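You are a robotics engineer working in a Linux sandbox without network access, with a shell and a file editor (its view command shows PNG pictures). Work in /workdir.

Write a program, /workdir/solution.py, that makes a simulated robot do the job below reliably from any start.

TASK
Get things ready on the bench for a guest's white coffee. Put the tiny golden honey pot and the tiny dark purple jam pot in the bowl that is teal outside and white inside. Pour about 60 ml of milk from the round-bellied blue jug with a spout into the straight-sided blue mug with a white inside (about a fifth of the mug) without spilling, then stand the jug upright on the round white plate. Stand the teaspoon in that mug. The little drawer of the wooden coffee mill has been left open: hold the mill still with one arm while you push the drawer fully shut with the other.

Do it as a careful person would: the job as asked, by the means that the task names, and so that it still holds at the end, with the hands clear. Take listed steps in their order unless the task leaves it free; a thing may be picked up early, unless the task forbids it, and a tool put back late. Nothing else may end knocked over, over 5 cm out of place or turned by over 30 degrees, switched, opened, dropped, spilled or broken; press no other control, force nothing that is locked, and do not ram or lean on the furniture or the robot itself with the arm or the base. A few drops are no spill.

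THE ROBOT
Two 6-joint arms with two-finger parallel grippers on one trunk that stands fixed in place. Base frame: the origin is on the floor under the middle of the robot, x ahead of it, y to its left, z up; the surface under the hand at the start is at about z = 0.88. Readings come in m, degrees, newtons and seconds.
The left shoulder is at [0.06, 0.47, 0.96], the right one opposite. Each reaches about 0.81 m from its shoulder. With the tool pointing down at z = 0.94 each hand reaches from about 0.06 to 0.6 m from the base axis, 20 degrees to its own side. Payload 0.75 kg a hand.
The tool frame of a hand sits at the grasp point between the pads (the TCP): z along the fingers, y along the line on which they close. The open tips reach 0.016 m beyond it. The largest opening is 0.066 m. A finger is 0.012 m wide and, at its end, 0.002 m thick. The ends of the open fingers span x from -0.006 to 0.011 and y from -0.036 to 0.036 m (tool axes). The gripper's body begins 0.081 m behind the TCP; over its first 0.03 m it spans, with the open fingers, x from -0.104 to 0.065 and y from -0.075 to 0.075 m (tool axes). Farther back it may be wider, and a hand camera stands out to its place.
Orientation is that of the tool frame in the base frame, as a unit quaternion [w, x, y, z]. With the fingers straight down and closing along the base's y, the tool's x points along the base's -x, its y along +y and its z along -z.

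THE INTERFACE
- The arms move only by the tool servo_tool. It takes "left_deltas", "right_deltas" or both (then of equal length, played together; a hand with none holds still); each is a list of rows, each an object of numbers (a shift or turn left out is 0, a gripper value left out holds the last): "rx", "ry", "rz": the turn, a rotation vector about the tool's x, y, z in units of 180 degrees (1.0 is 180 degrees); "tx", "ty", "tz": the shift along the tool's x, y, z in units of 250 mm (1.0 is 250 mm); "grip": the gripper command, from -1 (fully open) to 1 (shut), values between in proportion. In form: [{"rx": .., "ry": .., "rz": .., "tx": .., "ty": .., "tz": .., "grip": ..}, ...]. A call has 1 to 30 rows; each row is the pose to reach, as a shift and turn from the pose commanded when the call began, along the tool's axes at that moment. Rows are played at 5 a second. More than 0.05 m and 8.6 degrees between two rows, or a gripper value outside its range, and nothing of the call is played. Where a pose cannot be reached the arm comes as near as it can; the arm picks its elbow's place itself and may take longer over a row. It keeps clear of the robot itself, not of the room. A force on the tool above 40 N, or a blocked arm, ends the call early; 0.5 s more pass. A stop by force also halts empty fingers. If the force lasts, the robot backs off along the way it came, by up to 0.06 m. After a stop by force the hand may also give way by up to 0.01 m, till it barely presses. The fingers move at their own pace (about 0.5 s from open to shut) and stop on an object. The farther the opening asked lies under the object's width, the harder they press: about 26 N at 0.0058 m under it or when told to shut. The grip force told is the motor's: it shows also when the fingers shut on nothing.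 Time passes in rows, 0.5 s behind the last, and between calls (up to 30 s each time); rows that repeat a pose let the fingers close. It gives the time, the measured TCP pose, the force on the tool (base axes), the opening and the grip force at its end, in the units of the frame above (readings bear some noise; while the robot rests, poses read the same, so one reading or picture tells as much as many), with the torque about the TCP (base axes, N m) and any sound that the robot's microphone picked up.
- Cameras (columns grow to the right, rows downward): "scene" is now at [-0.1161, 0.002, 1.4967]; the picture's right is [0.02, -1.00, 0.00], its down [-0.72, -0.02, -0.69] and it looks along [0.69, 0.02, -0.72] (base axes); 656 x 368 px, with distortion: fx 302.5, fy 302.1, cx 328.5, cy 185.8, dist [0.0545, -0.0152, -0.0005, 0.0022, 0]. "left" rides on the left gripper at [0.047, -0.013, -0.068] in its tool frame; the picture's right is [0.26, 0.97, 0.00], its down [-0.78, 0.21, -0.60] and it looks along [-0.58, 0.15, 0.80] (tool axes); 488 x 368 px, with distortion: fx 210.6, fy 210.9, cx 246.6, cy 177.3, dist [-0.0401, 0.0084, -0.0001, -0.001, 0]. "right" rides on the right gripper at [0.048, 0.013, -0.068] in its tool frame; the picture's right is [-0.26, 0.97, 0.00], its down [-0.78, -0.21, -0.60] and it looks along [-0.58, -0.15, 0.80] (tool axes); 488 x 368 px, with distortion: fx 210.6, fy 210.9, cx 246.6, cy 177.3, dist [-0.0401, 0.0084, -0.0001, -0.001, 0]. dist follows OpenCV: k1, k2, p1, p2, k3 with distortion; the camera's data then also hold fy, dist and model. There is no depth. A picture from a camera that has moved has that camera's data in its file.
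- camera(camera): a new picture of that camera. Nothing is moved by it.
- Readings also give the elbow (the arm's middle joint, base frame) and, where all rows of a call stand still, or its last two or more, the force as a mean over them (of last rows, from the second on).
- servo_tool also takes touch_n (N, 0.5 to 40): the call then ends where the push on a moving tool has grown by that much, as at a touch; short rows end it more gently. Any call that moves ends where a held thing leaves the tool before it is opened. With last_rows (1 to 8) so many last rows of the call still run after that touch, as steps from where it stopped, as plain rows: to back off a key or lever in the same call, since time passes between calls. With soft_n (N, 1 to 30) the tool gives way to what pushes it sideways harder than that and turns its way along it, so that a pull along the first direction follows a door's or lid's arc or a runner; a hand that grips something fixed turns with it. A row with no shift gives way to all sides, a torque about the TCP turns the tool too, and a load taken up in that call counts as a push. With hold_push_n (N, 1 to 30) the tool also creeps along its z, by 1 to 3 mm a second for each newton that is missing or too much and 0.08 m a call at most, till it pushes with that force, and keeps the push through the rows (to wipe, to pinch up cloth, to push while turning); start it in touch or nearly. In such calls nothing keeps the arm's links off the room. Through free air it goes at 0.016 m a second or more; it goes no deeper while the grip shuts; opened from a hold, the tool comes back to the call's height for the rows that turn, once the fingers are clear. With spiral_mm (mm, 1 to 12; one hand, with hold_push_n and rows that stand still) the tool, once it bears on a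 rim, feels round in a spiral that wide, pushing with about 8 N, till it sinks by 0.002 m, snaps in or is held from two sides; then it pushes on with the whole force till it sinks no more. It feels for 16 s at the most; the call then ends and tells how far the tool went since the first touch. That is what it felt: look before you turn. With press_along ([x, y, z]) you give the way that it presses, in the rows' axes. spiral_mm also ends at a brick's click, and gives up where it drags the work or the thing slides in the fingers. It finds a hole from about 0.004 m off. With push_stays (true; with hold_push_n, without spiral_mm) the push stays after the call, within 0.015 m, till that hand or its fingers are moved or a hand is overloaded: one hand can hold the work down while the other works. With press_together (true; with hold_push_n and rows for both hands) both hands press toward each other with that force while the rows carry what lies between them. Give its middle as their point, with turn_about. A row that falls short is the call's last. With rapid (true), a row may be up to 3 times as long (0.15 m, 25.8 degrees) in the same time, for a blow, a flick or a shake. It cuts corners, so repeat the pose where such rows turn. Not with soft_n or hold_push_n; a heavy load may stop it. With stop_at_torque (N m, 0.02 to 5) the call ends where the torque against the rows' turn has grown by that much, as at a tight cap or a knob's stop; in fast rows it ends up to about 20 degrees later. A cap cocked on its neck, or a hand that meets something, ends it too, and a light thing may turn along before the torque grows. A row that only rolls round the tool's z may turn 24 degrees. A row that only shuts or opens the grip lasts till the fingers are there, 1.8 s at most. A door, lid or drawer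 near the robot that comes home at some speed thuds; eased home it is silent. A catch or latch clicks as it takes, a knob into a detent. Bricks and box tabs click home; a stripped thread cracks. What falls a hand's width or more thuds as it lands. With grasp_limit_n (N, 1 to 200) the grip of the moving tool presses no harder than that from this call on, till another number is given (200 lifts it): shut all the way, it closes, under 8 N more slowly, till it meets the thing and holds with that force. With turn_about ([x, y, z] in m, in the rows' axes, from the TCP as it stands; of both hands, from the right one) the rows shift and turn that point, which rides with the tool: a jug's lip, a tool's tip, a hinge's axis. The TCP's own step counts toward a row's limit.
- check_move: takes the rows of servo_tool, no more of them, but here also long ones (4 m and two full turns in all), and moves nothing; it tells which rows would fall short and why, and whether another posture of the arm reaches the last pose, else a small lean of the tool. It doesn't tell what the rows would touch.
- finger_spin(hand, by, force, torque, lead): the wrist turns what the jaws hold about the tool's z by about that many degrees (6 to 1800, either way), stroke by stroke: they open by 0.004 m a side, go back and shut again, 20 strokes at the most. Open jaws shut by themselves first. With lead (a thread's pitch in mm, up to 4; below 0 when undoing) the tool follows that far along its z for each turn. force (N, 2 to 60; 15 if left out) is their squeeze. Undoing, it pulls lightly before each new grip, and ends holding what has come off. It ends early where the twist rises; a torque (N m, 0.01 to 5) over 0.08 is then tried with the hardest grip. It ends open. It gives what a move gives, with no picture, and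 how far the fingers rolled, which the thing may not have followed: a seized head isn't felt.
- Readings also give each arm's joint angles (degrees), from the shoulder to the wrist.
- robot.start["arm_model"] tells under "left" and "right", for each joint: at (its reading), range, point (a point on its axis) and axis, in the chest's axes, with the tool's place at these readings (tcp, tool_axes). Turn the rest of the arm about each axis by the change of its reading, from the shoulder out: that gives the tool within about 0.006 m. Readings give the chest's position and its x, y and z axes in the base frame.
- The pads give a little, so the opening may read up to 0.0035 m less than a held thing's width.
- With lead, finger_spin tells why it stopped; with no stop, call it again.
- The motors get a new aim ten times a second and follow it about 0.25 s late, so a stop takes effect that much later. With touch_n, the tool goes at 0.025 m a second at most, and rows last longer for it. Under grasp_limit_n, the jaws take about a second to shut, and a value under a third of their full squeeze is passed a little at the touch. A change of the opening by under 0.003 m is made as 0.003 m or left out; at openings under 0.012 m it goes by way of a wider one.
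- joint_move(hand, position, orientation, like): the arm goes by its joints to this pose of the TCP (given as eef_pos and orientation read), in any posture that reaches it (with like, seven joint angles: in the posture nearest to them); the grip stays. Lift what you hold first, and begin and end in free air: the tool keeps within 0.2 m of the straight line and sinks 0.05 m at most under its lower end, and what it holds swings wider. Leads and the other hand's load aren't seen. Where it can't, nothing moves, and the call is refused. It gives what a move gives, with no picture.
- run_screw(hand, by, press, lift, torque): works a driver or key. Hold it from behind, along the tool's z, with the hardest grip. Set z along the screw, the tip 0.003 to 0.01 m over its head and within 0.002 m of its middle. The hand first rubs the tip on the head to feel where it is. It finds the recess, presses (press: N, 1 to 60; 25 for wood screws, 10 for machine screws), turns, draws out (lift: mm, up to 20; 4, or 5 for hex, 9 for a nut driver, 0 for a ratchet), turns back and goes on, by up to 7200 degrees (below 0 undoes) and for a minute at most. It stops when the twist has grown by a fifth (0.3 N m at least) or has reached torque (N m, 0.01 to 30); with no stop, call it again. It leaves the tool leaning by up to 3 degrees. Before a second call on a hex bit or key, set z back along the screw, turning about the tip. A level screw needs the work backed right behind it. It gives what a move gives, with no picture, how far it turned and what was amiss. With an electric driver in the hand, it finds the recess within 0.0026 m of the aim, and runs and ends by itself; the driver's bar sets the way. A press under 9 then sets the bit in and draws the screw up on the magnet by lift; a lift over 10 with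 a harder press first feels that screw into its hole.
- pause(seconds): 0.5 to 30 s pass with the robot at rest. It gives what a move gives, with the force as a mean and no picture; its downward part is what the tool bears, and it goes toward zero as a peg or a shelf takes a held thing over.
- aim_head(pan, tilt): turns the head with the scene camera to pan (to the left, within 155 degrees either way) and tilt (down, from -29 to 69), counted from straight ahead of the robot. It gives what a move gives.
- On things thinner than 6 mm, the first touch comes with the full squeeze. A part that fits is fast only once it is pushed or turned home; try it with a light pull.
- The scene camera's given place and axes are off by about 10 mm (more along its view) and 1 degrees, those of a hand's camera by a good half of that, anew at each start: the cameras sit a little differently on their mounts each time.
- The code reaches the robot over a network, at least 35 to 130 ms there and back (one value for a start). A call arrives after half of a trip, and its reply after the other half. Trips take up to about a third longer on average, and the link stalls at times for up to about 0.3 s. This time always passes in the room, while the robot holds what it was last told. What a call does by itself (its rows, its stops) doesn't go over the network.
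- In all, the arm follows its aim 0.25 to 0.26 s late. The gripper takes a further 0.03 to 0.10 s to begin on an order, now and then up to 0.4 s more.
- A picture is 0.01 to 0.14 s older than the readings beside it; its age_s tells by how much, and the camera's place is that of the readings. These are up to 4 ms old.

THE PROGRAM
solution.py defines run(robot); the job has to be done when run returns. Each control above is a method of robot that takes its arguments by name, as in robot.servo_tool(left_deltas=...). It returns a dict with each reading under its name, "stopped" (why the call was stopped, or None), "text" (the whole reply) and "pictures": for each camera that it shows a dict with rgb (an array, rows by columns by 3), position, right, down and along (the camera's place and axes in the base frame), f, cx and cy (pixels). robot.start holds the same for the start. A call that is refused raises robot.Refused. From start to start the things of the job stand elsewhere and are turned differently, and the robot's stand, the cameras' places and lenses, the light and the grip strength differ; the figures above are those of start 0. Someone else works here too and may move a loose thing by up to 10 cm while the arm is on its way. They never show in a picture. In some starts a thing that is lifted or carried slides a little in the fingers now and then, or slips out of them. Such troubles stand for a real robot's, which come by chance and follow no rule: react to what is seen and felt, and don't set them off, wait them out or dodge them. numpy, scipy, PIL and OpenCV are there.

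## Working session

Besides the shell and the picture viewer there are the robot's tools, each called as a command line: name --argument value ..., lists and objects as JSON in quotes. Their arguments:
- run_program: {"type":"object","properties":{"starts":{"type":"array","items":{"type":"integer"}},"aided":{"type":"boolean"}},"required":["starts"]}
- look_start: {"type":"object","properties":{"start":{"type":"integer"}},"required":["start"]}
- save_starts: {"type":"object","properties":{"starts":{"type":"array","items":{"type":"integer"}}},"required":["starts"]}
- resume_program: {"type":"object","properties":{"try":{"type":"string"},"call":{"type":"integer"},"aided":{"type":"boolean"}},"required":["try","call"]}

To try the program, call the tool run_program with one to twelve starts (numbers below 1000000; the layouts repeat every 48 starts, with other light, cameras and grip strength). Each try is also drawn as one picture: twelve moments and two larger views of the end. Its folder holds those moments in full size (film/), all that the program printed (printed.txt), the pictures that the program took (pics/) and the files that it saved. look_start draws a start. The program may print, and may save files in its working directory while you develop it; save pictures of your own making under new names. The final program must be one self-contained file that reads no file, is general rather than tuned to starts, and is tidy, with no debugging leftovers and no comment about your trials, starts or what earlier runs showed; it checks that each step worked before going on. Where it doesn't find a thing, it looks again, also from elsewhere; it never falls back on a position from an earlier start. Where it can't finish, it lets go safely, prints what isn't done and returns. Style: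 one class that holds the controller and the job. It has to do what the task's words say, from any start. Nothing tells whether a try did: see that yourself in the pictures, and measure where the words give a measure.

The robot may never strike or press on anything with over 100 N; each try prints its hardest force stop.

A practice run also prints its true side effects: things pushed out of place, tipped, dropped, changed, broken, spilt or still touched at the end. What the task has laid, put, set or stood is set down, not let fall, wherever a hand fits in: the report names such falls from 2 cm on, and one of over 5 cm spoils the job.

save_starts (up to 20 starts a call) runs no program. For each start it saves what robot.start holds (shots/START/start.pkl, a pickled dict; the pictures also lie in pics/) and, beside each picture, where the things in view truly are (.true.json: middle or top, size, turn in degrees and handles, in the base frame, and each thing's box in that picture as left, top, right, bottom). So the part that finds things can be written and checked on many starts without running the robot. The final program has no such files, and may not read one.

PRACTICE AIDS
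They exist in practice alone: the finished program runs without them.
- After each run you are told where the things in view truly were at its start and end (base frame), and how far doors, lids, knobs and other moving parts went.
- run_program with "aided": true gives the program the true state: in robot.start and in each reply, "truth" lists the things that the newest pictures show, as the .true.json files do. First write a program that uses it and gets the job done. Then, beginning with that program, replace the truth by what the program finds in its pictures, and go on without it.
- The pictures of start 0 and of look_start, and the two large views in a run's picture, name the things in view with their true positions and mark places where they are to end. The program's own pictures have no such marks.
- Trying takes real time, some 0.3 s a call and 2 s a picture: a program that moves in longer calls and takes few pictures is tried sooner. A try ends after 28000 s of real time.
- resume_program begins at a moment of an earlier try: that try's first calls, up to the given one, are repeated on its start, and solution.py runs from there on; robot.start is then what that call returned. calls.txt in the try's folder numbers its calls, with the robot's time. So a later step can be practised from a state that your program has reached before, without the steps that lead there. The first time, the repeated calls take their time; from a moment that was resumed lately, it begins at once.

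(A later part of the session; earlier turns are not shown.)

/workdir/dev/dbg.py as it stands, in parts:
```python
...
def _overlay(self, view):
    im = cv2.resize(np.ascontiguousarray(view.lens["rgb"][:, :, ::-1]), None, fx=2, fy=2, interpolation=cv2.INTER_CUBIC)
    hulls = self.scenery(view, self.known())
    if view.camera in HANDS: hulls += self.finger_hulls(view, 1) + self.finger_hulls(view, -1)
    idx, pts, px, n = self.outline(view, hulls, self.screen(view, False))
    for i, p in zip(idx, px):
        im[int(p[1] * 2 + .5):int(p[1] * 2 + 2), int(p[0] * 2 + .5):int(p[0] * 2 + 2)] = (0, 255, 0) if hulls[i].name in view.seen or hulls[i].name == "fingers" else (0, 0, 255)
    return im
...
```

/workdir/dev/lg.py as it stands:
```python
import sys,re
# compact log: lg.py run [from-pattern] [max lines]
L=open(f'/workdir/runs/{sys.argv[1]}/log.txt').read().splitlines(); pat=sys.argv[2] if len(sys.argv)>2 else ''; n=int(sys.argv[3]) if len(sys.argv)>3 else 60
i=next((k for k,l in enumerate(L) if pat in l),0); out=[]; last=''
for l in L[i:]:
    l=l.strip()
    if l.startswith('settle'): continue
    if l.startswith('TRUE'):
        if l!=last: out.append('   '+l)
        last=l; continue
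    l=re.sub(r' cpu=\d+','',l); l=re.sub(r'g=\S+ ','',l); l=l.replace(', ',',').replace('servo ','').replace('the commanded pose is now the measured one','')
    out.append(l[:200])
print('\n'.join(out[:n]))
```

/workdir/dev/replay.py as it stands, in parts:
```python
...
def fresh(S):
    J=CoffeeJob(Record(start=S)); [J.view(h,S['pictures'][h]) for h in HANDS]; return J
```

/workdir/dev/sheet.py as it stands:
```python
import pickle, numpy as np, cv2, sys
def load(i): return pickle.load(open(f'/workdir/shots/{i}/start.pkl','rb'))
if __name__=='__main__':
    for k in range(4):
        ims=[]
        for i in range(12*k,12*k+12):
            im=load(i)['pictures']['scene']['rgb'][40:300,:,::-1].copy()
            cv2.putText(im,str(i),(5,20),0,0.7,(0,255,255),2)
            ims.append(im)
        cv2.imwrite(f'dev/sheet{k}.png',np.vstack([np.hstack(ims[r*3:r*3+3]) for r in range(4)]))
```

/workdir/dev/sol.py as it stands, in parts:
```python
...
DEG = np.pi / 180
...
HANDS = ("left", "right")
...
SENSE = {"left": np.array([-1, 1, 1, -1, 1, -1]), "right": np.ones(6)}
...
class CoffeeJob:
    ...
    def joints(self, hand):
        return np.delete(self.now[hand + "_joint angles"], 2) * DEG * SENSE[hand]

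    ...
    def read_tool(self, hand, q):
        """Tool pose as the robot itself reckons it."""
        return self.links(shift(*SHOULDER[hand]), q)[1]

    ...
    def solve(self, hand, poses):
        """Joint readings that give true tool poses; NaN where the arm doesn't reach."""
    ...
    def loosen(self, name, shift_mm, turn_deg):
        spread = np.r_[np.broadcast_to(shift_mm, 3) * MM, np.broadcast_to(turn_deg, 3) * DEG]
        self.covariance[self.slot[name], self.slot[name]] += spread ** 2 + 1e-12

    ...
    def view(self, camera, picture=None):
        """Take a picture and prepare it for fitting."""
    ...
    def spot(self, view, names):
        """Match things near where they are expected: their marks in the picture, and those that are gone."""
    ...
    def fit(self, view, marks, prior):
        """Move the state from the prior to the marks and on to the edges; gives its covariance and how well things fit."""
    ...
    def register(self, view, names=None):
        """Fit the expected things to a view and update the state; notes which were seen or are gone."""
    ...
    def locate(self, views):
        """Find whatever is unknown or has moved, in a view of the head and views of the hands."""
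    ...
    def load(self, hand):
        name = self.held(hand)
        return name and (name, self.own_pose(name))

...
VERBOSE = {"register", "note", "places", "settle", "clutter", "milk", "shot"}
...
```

View /workdir/dev/v.png

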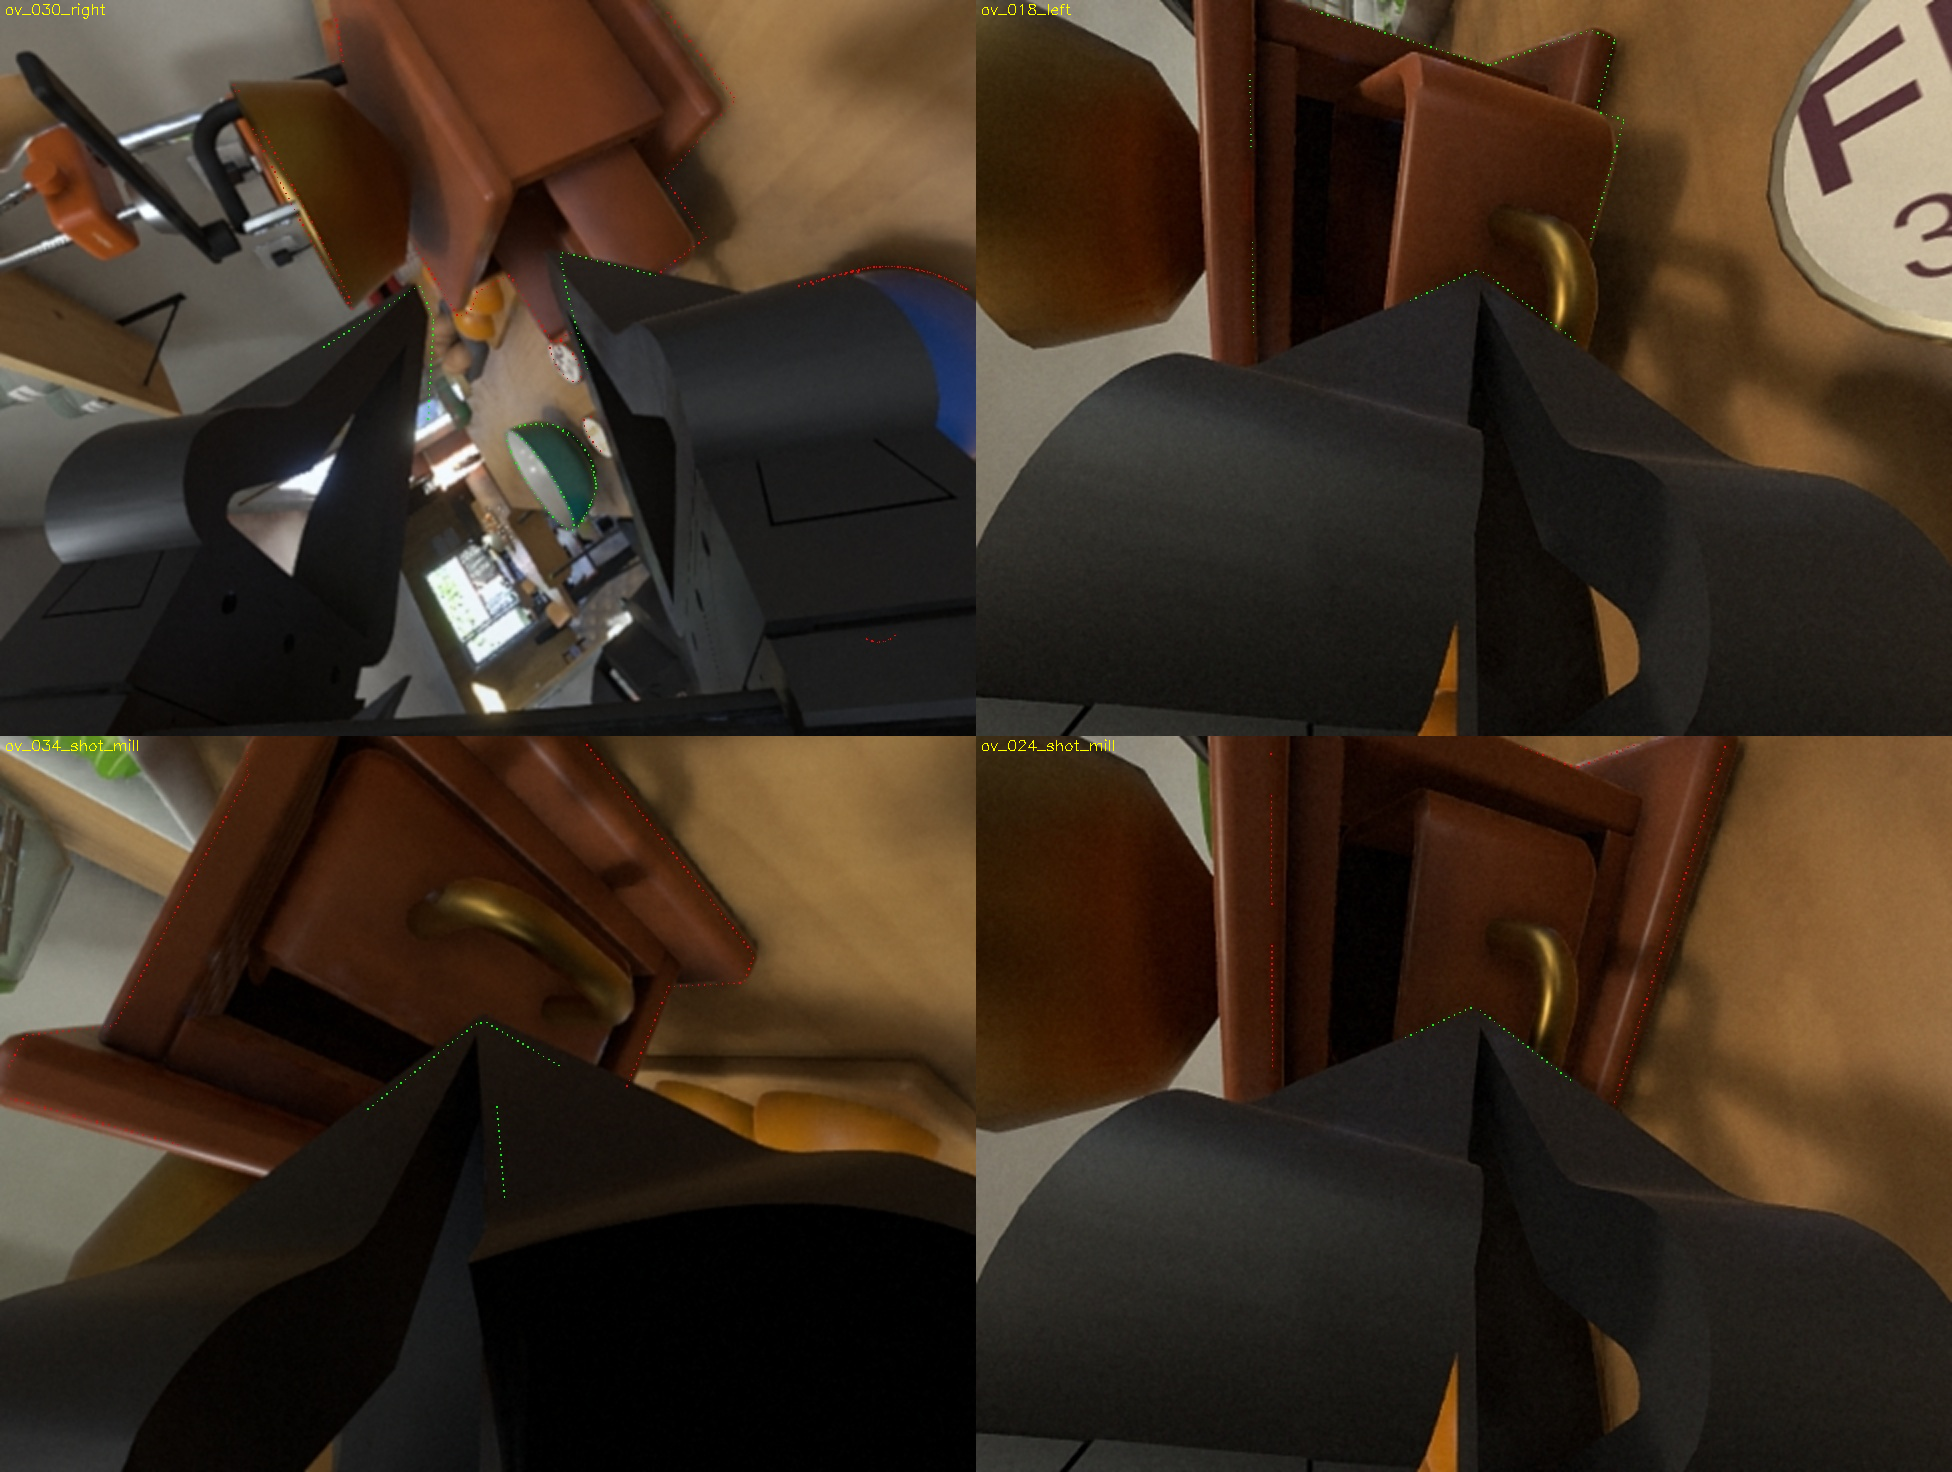

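```bash
cd /workdir/dev; ls ../runs/015_start16/pics | grep png | tr '\n' ' '; grep -c camera ../runs/015_start16/calls.txt; sed -n 1,12p ../runs/015_start16/calls.txt; grep -n "#2[3-6]" ../runs/015_start16/log.txt | cut -c1-200
```

```text
000_left.png 000_right.png 000_scene.png 005_scene.png 006_scene.png 007_left.png 008_right.png 011_scene.png 012_right.png 014_scene.png 016_scene.png 017_right.png 019_scene.png 020_right.png 022_scene.png 023_right.png 025_scene.png 027_scene.png 029_scene.png 031_scene.png 033_scene.png 034_scene.png 035_left.png 036_right.png 039_scene.png 040_right.png 042_scene.png 044_scene.png 25
1 2.2 s joint_move
2 4.3 s joint_move
3 5.4 s aim_head
4 5.5 s camera
5 5.6 s camera
6 5.7 s camera
7 5.8 s camera
8 14.4 s servo_tool
9 14.5 s camera
10 14.6 s camera
11 15.4 s servo_tool
12 15.5 s camera
66:      #24 servo r n=13 t=33.9 p=[0.3871, -0.0162, 1.0231] w=0.0336 g=0.0 F=[-5.1, -11.4, 1.3] q=[61, 12, 101, -65, 22, -12] 
71:      #26 servo r n=13 t=37.3 p=[0.2655, -0.3611, 1.1645] w=0.0336 g=0.1 F=[0.0, 1.5, -8.3] q=[15, -29, 99, 15, 98, -41] 
```

```bash
cd /workdir/dev; export OMP_NUM_THREADS=1; cat > t_g.py <<'E'
from replay import *
import sol
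S=load(16); J=fresh(S); d='/workdir/runs/015_start16/pics/'
def given(p):
    g=np.eye(4); g[:3]=np.array([p[k] for k in('right','down','along','position')]).T; g[:3,:3]=Rotation.from_matrix(g[:3,:3]).as_matrix(); return g
mount={h:np.linalg.inv(J.read_tool(h,J.joints(h)))@given(S['pictures'][h]) for h in HANDS}
def V(f,w=.066):
    p=json.load(open(d+f+'.json')); p['rgb']=np.ascontiguousarray(cv2.imread(d+f+'.png')[:,:,::-1]); c=f.split('_')[1]
    if c in HANDS:
        st=J.state.copy(); J.state[:]=0; q=J.solve(c,given(p)@np.linalg.inv(mount[c])); J.state=st
        J.now=dict(J.now); J.now[c+'_joint angles']=np.insert(q*SENSE[c]/DEG,2,0).tolist(); J.now[c+'_width']=w
    return J.view(c,p)
l,r=V('035_left'),V('036_right'); J.locate([V('034_scene'),l,r])
sol.VERBOSE.update(['spot','register'])
v=V('040_right',.0336); J.loosen('mill',(8,8,0),(0,0,3))
marks,gone=J.spot(v,['mill']); print(gone)
if marks:
    pr=J.state.copy(); print(J.fit(v,marks,pr)[1]); J.state=pr
J.register(v)
cv2.imwrite('v.png',np.hstack([np.uint8(255*np.clip(v.maps[k],0,1)) for k in('wood','gold','bench')]))
print(J.bench_colour)
E
python3 t_g.py
```

```text
    spot right mill [-14.  -7.] 0.79 0.72 42
[]Traceback (most recent call last):
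  File "/workdir/dev/t_g.py", line 18, in <module>
    pr=J.state.copy(); print(J.fit(v,marks,pr)[1]); J.state=pr
                             ~~~~~^^^^^^^^^^^^
  File "/workdir/dev/sol.py", line 636, in fit
    hulls = self.scenery(view, [name for name in self.known() if name not in view.gone])
                                                                             ^^^^^^^^^
AttributeError: 'types.SimpleNamespace' object has no attribute 'gone'
```

View /workdir/dev/v.png

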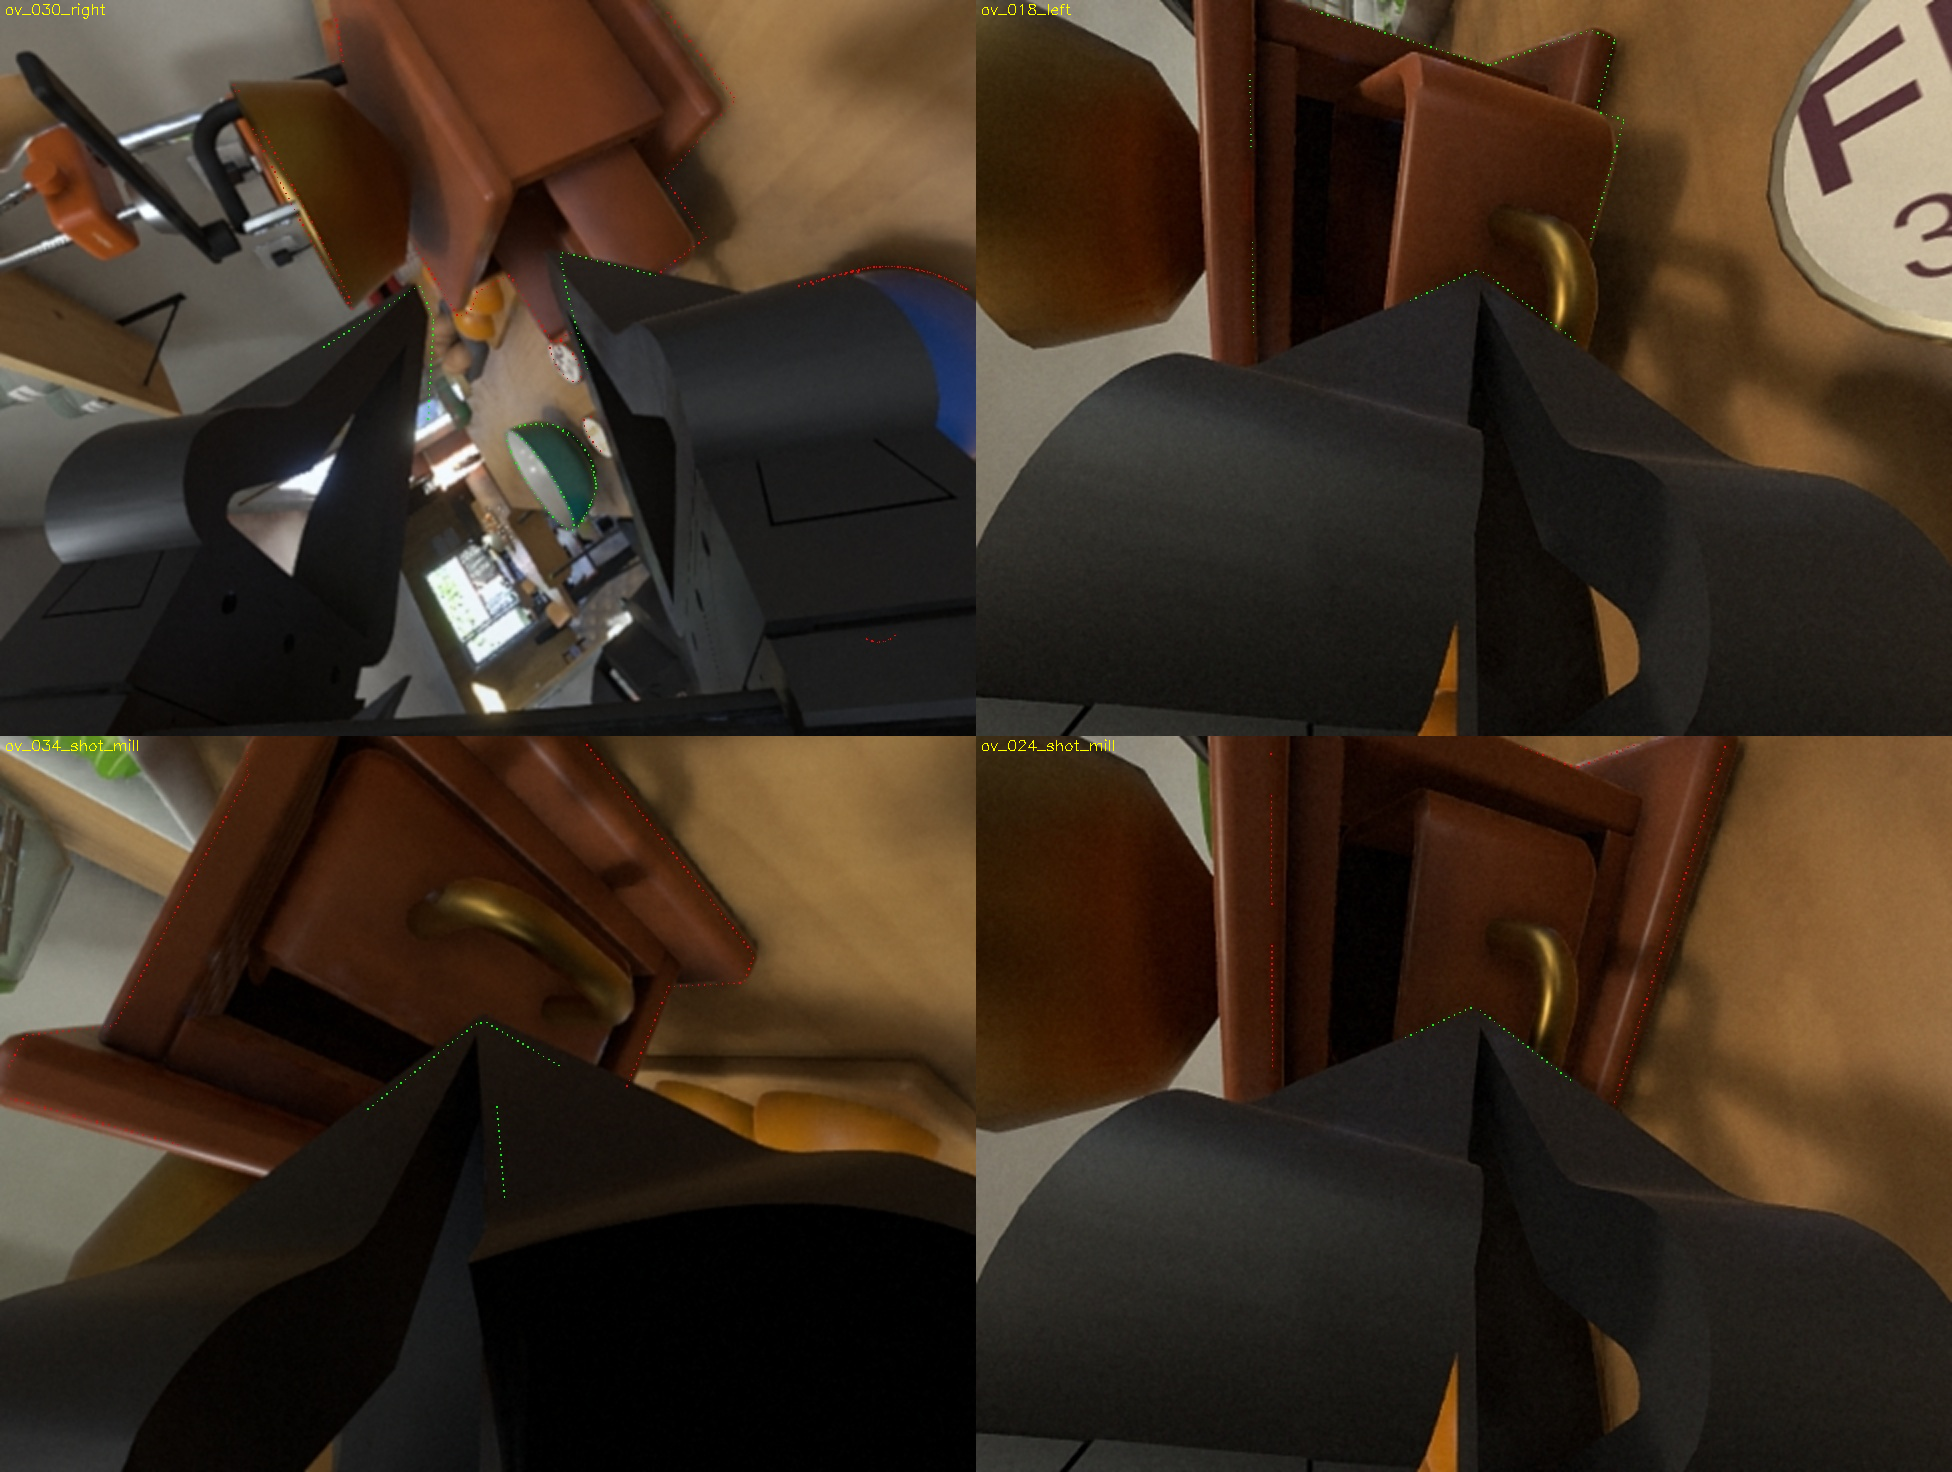

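```bash
cd /workdir/dev; export OMP_NUM_THREADS=1; sed -i 's/^marks,gone=J.spot(v,\[.mill.\]); print(gone)/v.gone=[]; marks,gone=J.spot(v,["mill"]); print(gone)/' t_g.py; cat >> t_g.py <<'E'
import dbg_dummy
E
sed -i '$d' t_g.py; cat >> t_g.py <<'E'
o=sol._overlay(J,v); w=cv2.resize(np.uint8(255*np.clip(v.maps['wood'],0,1)),None,fx=2,fy=2)
cv2.imwrite('v.png',np.hstack([o[:450,200:800],np.dstack([w]*3)[:450,200:800]]))
E
python3 t_g.py
```

```text
    spot right mill [-14.  -7.] 0.79 0.72 42
[]
{'drawer': np.float64(0.4722222222222222), 'mill': np.float64(0.29577464788732394)}
    spot right bowl [-13.  -3.] 0.76 1.0 21
    spot right jug [-43.  -5.] 0.06 0.03 40
    spot right mill [-14.  -7.] 0.79 0.72 42
    spot right honey [-19.  25.] 0.01 0.36 24
    spot right jam [-18.  -5.] 0.19 0.37 25
  [1] t=0.0 cpu=5 right bowl:0.78 drawer:0.68 mill:0.35 
{'left': array([ 0.32514143, -0.47438574,  4.7914543 ], dtype=float32), 'right': array([ 0.2674222 , -0.45022917,  4.611836  ], dtype=float32), 'scene': array([ 0.30422258, -0.4793172 ,  4.5496135 ], dtype=float32)}
```

View /workdir/dev/v.png

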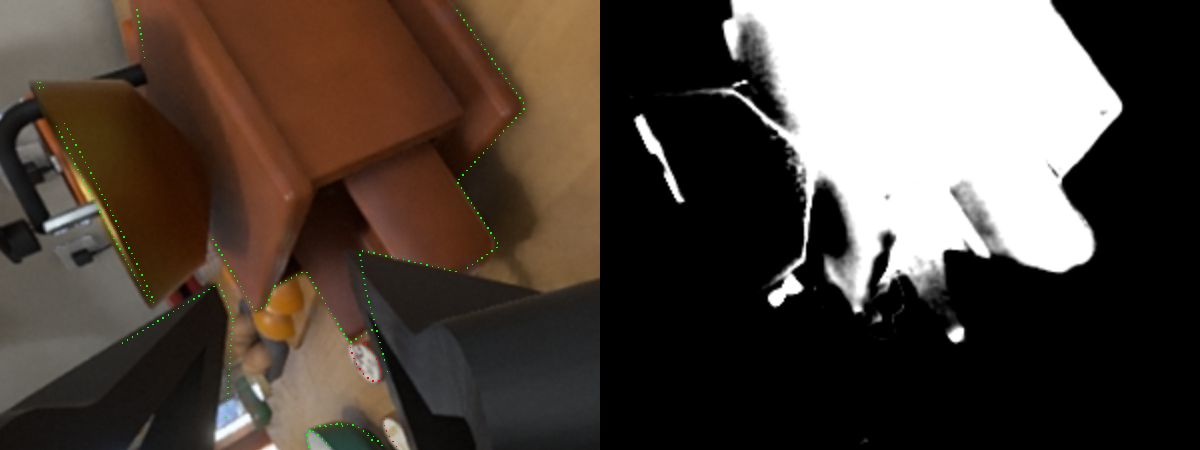

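```bash
cd /workdir; grep -n -i -B4 -A5 "force\b\|stopped\|blocked" runs/014_start42/log.txt | grep -v "^\S*\s*\[" | cut -c1-420 | head -40; grep -l -i "stopped" runs/01[345]*/log.txt
```

```text
52-      #24 servo r n=1 t=31.8 p=[0.4787, 0.0207, 1.0544] w=0.0341 g=0.1 F=[-13.9, -9.7, -10.3] q=[39, 46, 31, 38, 75, -79]  right joints allow a turn about the tool's z of: [250.0, -90.0]
53-      #25 servo r n=1 t=32.5 p=[0.4772, 0.0197, 1.0449] w=0.0341 g=0.0 F=[26.5, 20.0, 8.0] q=[39, 46, 32, 38, 76, -79]  right joints allow a turn about the tool's z of: [250.0, -90.0]
54-    settle right [-0.4 -2.7 -0.1] [[0.1, 0.1, -0.9, -0.3, 0.8, 0.2], [-0.1, -0.4, 0.4, -0.6, 0.6, 0.4]]
56:      #27 servo r n=1 t=33.7 p=[0.4764, 0.0218, 1.0383] w=0.0341 g=0.2 F=[-22.3, -16.9, -9.8] q=[39, 46, 34, 38, 74, -80] stopped in row 1 (right hand): the force on the tool passed its limit at 40 N (the readings are from after the stop); the commanded pose is now the measured one right joints allow a turn about the tool's z of: [250.0, -90.0] stops so far: 1, the hardest at 40 N stopped in row 1 (right hand): th
57-      #28 joint r n=0 t=34.5 p=[0.4768, 0.0231, 1.0324] w=0.0341 g=0.0 F=[27.4, 22.1, 7.2] q=[39, 46, 35, 38, 73, -80]  stops so far: 1, the hardest at 40 N
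58: t=34.5 TROUBLE the right arm was stopped: stopped in row 1 (right hand): the force on the tool passed its limit at 40 N (the readings are from after the stop); the commanded pose is now the measured one
59:      #29 servo r n=1 t=35.1 p=[0.476, 0.0229, 1.0306] w=0.0538 g=0.2 F=[1.0, 0.7, 2.0] q=[39, 46, 35, 38, 73, -80] stopped in row 1 (right hand): the force on the tool passed its limit at 40 N (the readings are from after the stop); the commanded pose is now the measured one right joints allow a turn about the tool's z of: [250.0, -90.0] stops so far: 2, the hardest at 40 N stopped in row 1 (right hand): the forc
60-      #30 joint r n=0 t=35.9 p=[0.4759, 0.0234, 1.03] w=0.0341 g=1.1 F=[28.5, 22.5, 9.2] q=[39, 46, 36, 38, 73, -81]  stops so far: 2, the hardest at 40 N
61: t=35.9 TROUBLE the right arm was stopped: stopped in row 1 (right hand): the force on the tool passed its limit at 40 N (the readings are from after the stop); the commanded pose is now the measured one
62-      #31 servo r n=20 t=40.7 p=[0.2715, -0.3579, 1.1739] w=0.0541 g=0.1 F=[2.1, 0.6, -6.9] q=[19, -29, 97, 11, 97, -39]  right joints allow a turn about the tool's z of: [210.0, -130.0] stops so far: 2, the hardest at 40 N
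63-    settle right [3.1 1.1 2.4] [[0.1, 0.1, -0.9, -0.3, 0.3, -0.3], [-0.4, -0.2, -0.1, -0.2, 0.6, 0.4]]
64-      #32 servo r n=1 t=41.6 p=[0.2707, -0.3585, 1.1744] w=0.066 g=0.0 F=[0.8, 0.1, -9.8] q=[19, -29, 97, 11, 97, -39]  right joints allow a turn about the tool's z of: [210.0, -130.0] stops so far: 2, the hardest at 40 N
runs/013_start0/log.txt
runs/013_start29/log.txt
runs/014_start42/log.txt
```

```bash
cd /workdir; for r in 013_start0 013_start23 013_start29 013_start37; do echo $r; grep "MILK\|pour plan\|STEP\|TROUBLE" runs/$r/log.txt | cut -c1-150; done; cat dev/t_level2.py dev/rec.py
```

```text
013_start0
 t=4.1 STEP put the honey pot in the bowl
 t=32.4 STEP put the jam pot in the bowl
 t=51.7 STEP pour the milk
 t=70.2 TROUBLE the left arm was stopped: stopped in row 3 (left hand): the held thing left the tool; the commanded pose is now the measured one
 t=116.5 pour plan 0.013 [30. -8.] [ 0.259 -0.06   1.102]
  MILK [44] level 6.0 ml 0 strength 0.051 lowest 6.0 clear 1.00 tilt 36.1
  MILK [45] level 6.0 ml 0 strength 0.096 lowest 6.0 clear 1.00 tilt 44.6
  MILK [46] level 6.0 ml 0 strength 0.092 lowest 6.0 clear 1.00 tilt 48.8
  MILK [47] level 6.0 ml 0 strength 0.087 lowest 6.0 clear 1.00 tilt 54.2
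  MILK [48] level 16.0 ml 35 strength 0.059 lowest 6.0 clear 1.00 tilt 59.0
  MILK [49] level 11.5 ml 19 strength 0.089 lowest 6.0 clear 1.00 tilt 63.2
  MILK [50] level 18.5 ml 44 strength 0.072 lowest 6.0 clear 1.00 tilt 68.8
  MILK [51] level 20.5 ml 51 strength 0.077 lowest 6.0 clear 1.00 tilt 70.9
  MILK [52] level 26.0 ml 70 strength 0.044 lowest 6.0 clear 1.00 tilt 72.1
  MILK [53] level 30.5 ml 85 strength 0.059 lowest 6.0 clear 1.00 tilt 77.0
  MILK [54] level 32.5 ml 92 strength 0.083 lowest 6.0 clear 1.00 tilt 36.1
 t=172.1 STEP stand the jug on the plate
 t=187.2 STEP stand the teaspoon in the mug
 t=212.5 STEP shut the mill's drawer
 t=232.1 TROUBLE the mill is not where it was
 t=245.9 TROUBLE the mill is not where it was
 t=261.4 TROUBLE the mill is not where it was
 t=272.9 TROUBLE the mill is not where it was
 t=285.7 TROUBLE the mill is not where it was
013_start23
 t=4.2 STEP put the honey pot in the bowl
 t=32.0 STEP put the jam pot in the bowl
 t=52.4 STEP pour the milk
 t=94.8 pour plan 0.0099 [320. -16.] [0.441 0.029 1.103]
  MILK [35] level 6.0 ml 0 strength 0.027 lowest 6.0 clear 1.00 tilt 37.0
  MILK [36] level 6.0 ml 0 strength 0.024 lowest 6.0 clear 1.00 tilt 43.9
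  MILK [37] level 6.0 ml 0 strength 0.024 lowest 6.0 clear 1.00 tilt 48.3
  MILK [38] level 6.0 ml 0 strength 0.023 lowest 6.0 clear 1.00 tilt 52.8
  MILK [39] level 17.0 ml 38 strength 0.018 lowest 6.0 clear 1.00 tilt 56.7
  MILK [40] level 6.0 ml 0 strength 0.062 lowest 6.0 clear 1.00 tilt 60.1
  MILK [41] level 6.0 ml 0 strength 0.110 lowest 6.0 clear 0.69 tilt 67.6
  MILK [42] level 10.0 ml 14 strength 0.082 lowest 6.0 clear 0.73 tilt 74.3
  MILK [43] level 15.5 ml 33 strength 0.092 lowest 6.0 clear 0.82 tilt 79.0
  MILK [44] level 18.5 ml 44 strength 0.072 lowest 6.0 clear 0.61 tilt 84.0
  MILK [45] level 9.0 ml 10 strength 0.047 lowest 6.0 clear 0.29 tilt 85.8
  MILK [46] level 19.5 ml 47 strength 0.091 lowest 6.0 clear 1.00 tilt 33.5
 t=155.3 TROUBLE the mug holds only 47 ml
 t=155.3 pour plan 0.0101 [330. -24.] [0.445 0.004 1.059]
  MILK [48] level 20.5 ml 51 strength 0.103 lowest 6.0 clear 1.00 tilt 35.8
  MILK [49] level 20.0 ml 49 strength 0.110 lowest 6.0 clear 1.00 tilt 45.3
  MILK [50] level 20.0 ml 49 strength 0.114 lowest 6.0 clear 1.00 tilt 47.0
  MILK [51] level 20.0 ml 49 strength 0.115 lowest 6.0 clear 1.00 tilt 47.3
  MILK [52] level 20.0 ml 49 strength 0.119 lowest 6.0 clear 1.00 tilt 50.9
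  MILK [53] level 20.0 ml 49 strength 0.116 lowest 6.0 clear 1.00 tilt 53.2
  MILK [54] level 20.0 ml 49 strength 0.116 lowest 6.0 clear 1.00 tilt 50.2
  MILK [55] level 20.0 ml 49 strength 0.114 lowest 6.0 clear 1.00 tilt 51.8
  MILK [56] level 19.5 ml 47 strength 0.117 lowest 6.0 clear 1.00 tilt 53.8
  MILK [57] level 20.0 ml 49 strength 0.115 lowest 6.0 clear 1.00 tilt 55.4
  MILK [58] level 20.0 ml 49 strength 0.120 lowest 6.0 clear 1.00 tilt 56.1
  MILK [59] level 19.5 ml 47 strength 0.124 lowest 6.0 clear 1.00 tilt 58.2
  MILK [60] level 19.5 ml 47 strength 0.127 lowest 6.0 clear 1.00 tilt 58.4
  MILK [61] level 19.5 ml 47 strength 0.128 lowest 6.0 clear 1.00 tilt 60.1
  MILK [62] level 19.5 ml 47 strength 0.120 lowest 6.0 clear 1.00 tilt 61.7
  MILK [63] level 20.5 ml 51 strength 0.058 lowest 6.0 clear 1.00 tilt 64.5
  MILK [64] level 19.5 ml 47 strength 0.076 lowest 6.0 clear 1.00 tilt 63.2
  MILK [65] level 16.0 ml 35 strength 0.053 lowest 6.0 clear 1.00 tilt 66.6
  MILK [66] level 22.0 ml 56 strength 0.118 lowest 6.0 clear 1.00 tilt 73.4
  MILK [67] level 21.5 ml 54 strength 0.119 lowest 6.0 clear 1.00 tilt 35.9
 t=239.4 STEP stand the jug on the plate
 t=251.5 STEP stand the teaspoon in the mug
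 t=277.6 STEP shut the mill's drawer
 t=292.1 TROUBLE the mill is not where it was
 t=300.6 TROUBLE the mill is not where it was
 t=308.8 TROUBLE the mill is not where it was
 t=317.5 TROUBLE the mill is not where it was
 t=326.4 TROUBLE the mill is not where it was
013_start29
 t=3.4 STEP put the honey pot in the bowl
 t=30.7 STEP put the jam pot in the bowl
 t=53.8 STEP pour the milk
 t=75.6 TROUBLE the left arm has no free way
 t=78.2 TROUBLE the left arm was stopped: stopped in row 3 (left hand): the force on the tool passed its limit at 40 N (the readings are from after th
 t=118.7 pour plan 0.0027 [320. -32.] [0.465 0.041 1.103]
  MILK [40] level 6.0 ml 0 strength 0.034 lowest 6.0 clear 1.00 tilt 36.0
  MILK [41] level 6.0 ml 0 strength 0.036 lowest 6.0 clear 1.00 tilt 48.1
  MILK [42] level 6.0 ml 0 strength 0.036 lowest 6.0 clear 1.00 tilt 48.6
  MILK [43] level 6.0 ml 0 strength 0.038 lowest 6.0 clear 1.00 tilt 54.1
  MILK [44] level 11.0 ml 17 strength 0.097 lowest 6.0 clear 1.00 tilt 59.9
  MILK [45] level 12.0 ml 21 strength 0.086 lowest 6.0 clear 1.00 tilt 63.0
  MILK [46] level 15.5 ml 33 strength 0.099 lowest 6.0 clear 1.00 tilt 66.5
  MILK [47] level 25.0 ml 66 strength 0.095 lowest 6.0 clear 1.00 tilt 73.4
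  MILK [48] level 26.0 ml 70 strength 0.104 lowest 6.0 clear 1.00 tilt 35.8
 t=166.8 STEP stand the jug on the plate
 t=180.4 STEP stand the teaspoon in the mug
 t=210.4 STEP shut the mill's drawer
 t=224.9 TROUBLE the mill is not where it was
 t=237.9 TROUBLE the mill is not where it was
 t=252.3 TROUBLE the mill is not where it was
 t=268.1 TROUBLE the mill is not where it was
 t=282.6 TROUBLE the mill is not where it was
013_start37
 t=3.5 STEP put the honey pot in the bowl
 t=33.0 STEP put the jam pot in the bowl
 t=57.8 STEP pour the milk
 t=111.0 pour plan 0.0123 [160.   8.] [0.405 0.024 1.102]
  MILK [39] level 6.0 ml 0 strength 0.044 lowest 6.0 clear 1.00 tilt 36.0
  MILK [40] level 6.0 ml 0 strength 0.045 lowest 6.0 clear 1.00 tilt 43.5
  MILK [41] level 6.0 ml 0 strength 0.067 lowest 6.0 clear 1.00 tilt 49.0
  MILK [42] level 6.5 ml 2 strength 0.098 lowest 6.0 clear 1.00 tilt 54.3
  MILK [43] level 12.0 ml 21 strength 0.088 lowest 6.0 clear 1.00 tilt 58.8
  MILK [44] level 19.0 ml 45 strength 0.093 lowest 6.0 clear 1.00 tilt 63.9
  MILK [45] level 23.0 ml 59 strength 0.065 lowest 6.0 clear 1.00 tilt 65.7
  MILK [46] level 25.0 ml 66 strength 0.088 lowest 6.0 clear 1.00 tilt 36.5
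 t=153.8 STEP stand the jug on the plate
 t=167.4 STEP stand the teaspoon in the mug
 t=176.3 TROUBLE the spoon is not where it was
 t=216.7 STEP shut the mill's drawer
 t=228.6 TROUBLE the mill is not where it was
 t=233.7 TROUBLE there is no room for both hands at the mill
 t=233.7 TROUBLE there is no room for both hands at the mill
 t=233.7 TROUBLE there is no room for both hands at the mill
 t=233.7 TROUBLE there is no room for both hands at the mill
from rec import *
H=np.arange(1,45,0.25)*MM
def unwrap(v,poses,span=75):
    mug=poses['mug']; eye = moved(np.linalg.inv(mug), v.pose[None, :3, 3])[0]
    around = np.arctan2(-eye[1], -eye[0]) + np.linspace(-span, span, 61) * DEG
    wall = np.stack(np.broadcast_arrays(MUG_RADIUS * np.cos(around), MUG_RADIUS * np.sin(around), H[:, None]), -1)
    mouth = wall + (eye - wall) * (MUG_RIM - wall[..., 2:]) / (eye[2] - wall[..., 2:])
    px = J.project(v, moved(mug, wall.reshape(-1, 3))).reshape(wall.shape[:2] + (2,))
    clear = (np.hypot(mouth[..., 0], mouth[..., 1]) < MUG_RADIUS - 0.001)&(J.sample(np.float32(v.mask),px)<.1)
    return 2*np.log(J.sample(v.shade,px).mean(-1)),clear
if __name__=='__main__':
    ims=[]
    for a in sys.argv[1:]:
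        run,sel=a.split(':'); V=[x for x in views(run) if x[0]=='milk']
        for i in eval(sel):
            L,c=unwrap(*V[i][1:]); hp=L-cv2.GaussianBlur(L,(0,0),sigmaX=.1,sigmaY=8)
            im=np.uint8(np.clip(128+hp*1500,0,255)*np.where(c,1,.3))[::-1]; im=cv2.cvtColor(cv2.resize(im,(122,176)),cv2.COLOR_GRAY2BGR)
            for h in (6,10,20,30,40): cv2.line(im,(0,175-(h-1)*4),(4,175-(h-1)*4),(0,0,255))
            cv2.putText(im,f'{run[9:]}:{i}',(2,12),0,.4,(0,255,255)); ims.append(im)
    sheet(ims,11)
# rec.py run_start [first last] : crops round the mug of the recorded milk views
import sys,pickle; from sol import *
from sheet import load
J=CoffeeJob(Record(start=load(0)))
def views(run):
    for tag,lens,pose,poses,mask in pickle.load(open(f'../runs/{run}/rec.pkl','rb')):
        rgb=lens['rgb']; yield tag,Record(camera='left',lens=lens,pose=pose,back=np.linalg.inv(pose),size=rgb.shape[:2],shade=np.sqrt(cv2.GaussianBlur(rgb.astype(np.float32),(0,0),0.6)+2)/4,mask=mask),poses
def crop(v,poses,S=200,k=1.25,mark=None):
    p=J.project(v,moved(poses['mug'],ring(.039,.088))); c=p.mean(0); r=np.ptp(p,axis=0).max()/2*k; s=S/2/r
    im=cv2.warpAffine(v.lens['rgb'][:,:,::-1],np.c_[np.eye(2)*s,S/2-c*s],(S,S),flags=cv2.INTER_CUBIC)
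    if mark is not None:
        for q in J.project(v,moved(poses['mug'],ring(MUG_RADIUS,mark,24))): cv2.circle(im,tuple(np.int32((q-c)*s+S/2+.5).tolist()),0,(0,0,255),1)
    return im
def sheet(ims,cols,out='v.png'):
    ims=ims+[0*ims[0]]*(-len(ims)%cols); cv2.imwrite(out,np.vstack([np.hstack(ims[i:i+cols]) for i in range(0,len(ims),cols)]))
if __name__=='__main__':
    ims=[]
    for a in sys.argv[1:]:
        run,sel=a.split(':'); V=[x for x in views(run) if x[0]=='milk']
        for i in eval(sel):
            im=crop(*V[i][1:]); cv2.putText(im,f'{run[9:]}:{i}',(2,12),0,.45,(0,255,255)); ims.append(im)
    sheet(ims,7)
```

```bash
cd /workdir; python3 dev/lg.py 013_start0 "STEP pour" 42 | cut -c1-170; echo; python3 dev/lg.py 013_start29 "gripped jug" 12 | cut -c1-200
```

```text
t=51.7 STEP pour the milk
[26] t=51.7 scene bowl:0.66 drawer:0.30 jug:0.92 mill:0.80 mug:0.88 plate:1.00 spoon:0.91
#51 l n=7 t=54.1 p=[0.2662,0.3616,1.1685] w=0.054 F=[2.4,-0.4,-7.3] q=[19,-29,98,11,98,-42]  left joints allow a turn about the tool's z of: [130.0,-210.0]
#52 l n=1 t=55.5 p=[0.2658,0.3614,1.1688] w=0.0659 F=[-1.8,0.3,-2.8] q=[19,-29,98,10,99,-41]  left joints allow a turn about the tool's z of: [130.0,-210.0]
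t=55.5 prospects [0.0138 0.0141 0.0148 0.0151 0.0159 0.0161]
t=55.5 choose jug left 0.0507 [ 0.09  0.   -1.  ] [1.   0.   0.09]
#53 l n=13 t=59.4 p=[0.2564,0.0629,1.0351] w=0.0659 F=[-7.1,17.5,-7.8] q=[67,20,67,-6,95,-72]  left joints allow a turn about the tool's z of: [100.0,-240.0]
[27] t=59.4 left jug:0.82 mug:0.83
#55 l n=1 t=60.4 p=[0.2593,0.065,1.0341] w=0.0659 F=[7.4,-20.3,5.2] q=[66,21,67,-6,95,-72]  left joints allow a turn about the tool's z of: [100.0,-240.0]
#56 l n=2 t=61.4 p=[0.2607,0.0692,1.0007] w=0.0659 F=[8.0,-19.8,3.1] q=[66,20,74,-6,88,-71]  left joints allow a turn about the tool's z of: [100.0,-240.0]
[28] t=61.4 left jug:0.97
#58 l n=2 t=62.5 p=[0.2625,0.0705,0.9731] w=0.0659 F=[-0.2,-2.0,6.2] q=[66,20,79,-6,83,-71]  left joints allow a turn about the tool's z of: [100.0,-240.0]
#59 l n=1 t=63.3 p=[0.263,0.0719,0.969] w=0.0659 F=[-0.2,-1.3,5.7] q=[66,20,80,-6,83,-72]  left joints allow a turn about the tool's z of: [100.0,-240.0]
#60 l n=1 t=64.1 p=[0.2631,0.0714,0.9681] w=0.0659 F=[-1.8,1.8,2.8] q=[66,21,80,-6,83,-72]  left joints allow a turn about the tool's z of: [100.0,-240.0]
#61 l n=1 t=64.9 p=[0.2633,0.0711,0.9684] w=0.0659 F=[-0.2,-1.5,-7.6] q=[66,21,80,-6,83,-71]  left joints allow a turn about the tool's z of: [100.0,-240.0]
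[29] t=64.9 left jug:0.93
#63 l n=1 t=65.8 p=[0.2634,0.0705,0.9711] w=0.0659 F=[-0.4,0.1,-8.8] q=[66,20,79,-6,83,-71]  left joints allow a turn about the tool's z of: [100.0,-240.0]
#64 l n=1 t=67.3 p=[0.2635,0.071,0.9735] w=0.0597 F=[1.2,-1.9,-2.5] q=[66,20,79,-6,83,-71]  left joints allow a turn about the tool's z of: [100.0,-240.0]
t=67.3 gripped jug 0.0597 25.7
#65 l n=3 t=69.4 p=[0.2636,0.0713,1.0059] w=0.0 F=[-3.1,6.5,-3.0] q=[66,19,74,-6,89,-72] stopped in row 3 (left hand): the held thing left the tool;  left joints allow a 
#66 joint l n=0 t=70.2 p=[0.2637,0.0713,1.0082] w=0.0 F=[3.7,-10.4,-1.7] q=[66,19,74,-6,89,-72]
t=70.2 TROUBLE the left arm was stopped: stopped in row 3 (left hand): the held thing left the tool; 
#67 l n=12 t=73.2 p=[0.265,0.3641,1.1697] w=0.0 F=[1.6,-1.3,-7.1] q=[19,-29,98,10,99,-42]  left joints allow a turn about the tool's z of: [130.0,-210.0]
#68 l n=1 t=74.8 p=[0.2651,0.3646,1.1699] w=0.0659 F=[-0.1,-1.7,0.5] q=[18,-29,98,10,99,-42]  left joints allow a turn about the tool's z of: [130.0,-210.0]
[30] t=74.8 scene bowl:0.71 drawer:0.29 mill:0.81 mug:0.84 plate:1.00 spoon:0.89
[31] t=74.8 scene jug:0.96
[32] t=74.8 left bowl:0.80 drawer:0.52 mill:0.90 mug:0.84
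[33] t=74.8 right bowl:0.81 drawer:0.51 mill:0.80 mug:0.88 plate:0.99 spoon:0.98
places plate=[ 330. -390.]/-0 bowl=[387. 440.]/-0 mu366. -108.]/-4 ju 68.]/43 mill=[555.  25.]/-103 drawer=[500.  37.]/-103 honey=[387. 458.]/30 jam=[388. 415.]/29 spoon=
t=74.8 prospects [0.0138 0.0141 0.0148 0.0151 0.0159 0.0161]
t=74.8 choose jug left 0.0507 [ 0.09  0.   -1.  ] [1.   0.   0.09]
#72 l n=13 t=80.2 p=[0.2539,0.063,1.0385] w=0.0659 F=[-7.8,16.4,-7.1] q=[67,20,67,-6,96,-72]  left joints allow a turn about the tool's z of: [100.0,-240.0]
[34] t=80.2 left jug:0.94 mug:0.85
#74 l n=3 t=81.6 p=[0.2607,0.0669,1.0009] w=0.0659 F=[0.9,-2.9,5.2] q=[66,21,73,-6,90,-71]  left joints allow a turn about the tool's z of: [100.0,-240.0]
#75 l n=1 t=82.4 p=[0.2566,0.0634,0.9993] w=0.0659 F=[6.1,-14.5,1.8] q=[67,21,73,-6,89,-71]  left joints allow a turn about the tool's z of: [100.0,-240.0]
#76 l n=1 t=83.2 p=[0.2577,0.0641,0.9995] w=0.0659 F=[5.1,-12.0,-1.2] q=[67,21,73,-6,89,-71]  left joints allow a turn about the tool's z of: [100.0,-240.0]
#77 l n=1 t=84.0 p=[0.2584,0.0647,1.0007] w=0.0659 F=[5.8,-15.6,-0.8] q=[67,21,73,-6,89,-71]  left joints allow a turn about the tool's z of: [100.0,-240.0]
[35] t=84.0 left jug:0.97
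#79 l n=2 t=85.1 p=[0.2599,0.0659,0.9728] w=0.0659 F=[1.1,-2.9,6.2] q=[66,21,78,-6,84,-71]  left joints allow a turn about the tool's z of: [100.0,-240.0]
[36] t=85.1 left jug:0.96
#81 l n=1 t=86.1 p=[0.2605,0.0666,0.9702] w=0.0659 F=[-1.8,3.4,1.9] q=[66,21,78,-6,83,-71]  left joints allow a turn about the tool's z of: [100.0,-240.0]
#82 l n=1 t=87.4 p=[0.2606,0.0666,0.9702] w=0.0602 F=[2.5,-8.0,12.7] q=[66,21,78,-6,83,-71]  left joints allow a turn about the tool's z of: [100.0,-240.0]

t=74.4 gripped jug 0.0597 32.2
#67 l n=3 t=75.6 p=[0.4482,0.0242,0.9915] w=0.0597 F=[-17.2,28.8,-11.8] q=[60,48,34,-34,91,-103]  left joints allow a turn about the tool's z of: [70.0,-270.0]
[29] t=75.6 left jug:0.98 mug:0.84 spoon:0.95
t=75.6 TROUBLE the left arm has no free way
[30] t=75.6 scene jug:0.60 mill:0.83 mug:0.92 plate:0.83 spoon:0.78
#70 l n=19 t=77.3 p=[0.4392,0.0267,0.9822] w=0.0597 F=[-14.9,26.1,-10.5] q=[60,46,39,-34,89,-102] stopped in row 3 (left hand): the force on the tool passed its limit at 40 N (the readings are from af
#71 joint l n=0 t=78.2 p=[0.4385,0.0289,0.9788] w=0.0597 F=[16.6,-28.8,-2.1] q=[60,47,39,-34,90,-102]  stops so far: 1,the hardest at 40 N
t=78.2 TROUBLE the left arm was stopped: stopped in row 3 (left hand): the force on the tool passed its limit at 40 N (the readings are from after the stop); 
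[31] t=78.2 scene jug:0.76 mill:0.78 mug:0.87 plate:0.84 spoon:0.71
#73 l n=20 t=83.1 p=[0.3009,0.3491,1.0669] w=0.0597 F=[8.2,-10.4,-0.2] q=[47,-7,104,-30,104,-55]  left joints allow a turn about the tool's z of: [120.0,-230.0] stops so far: 1,the hardest at 40 N
t=83.1 prospects [0.0011 0.0013 0.0035 0.0036 0.0058 0.0056]
#74 l n=22 t=88.2 p=[0.2558,0.2738,1.0036] w=0.0597 F=[1.2,-2.6,2.4] q=[38,7,99,10,107,18]  left joints allow a turn about the tool's z of: [190.0,-150.0] stops so far: 1,the hardest at 40 N
```

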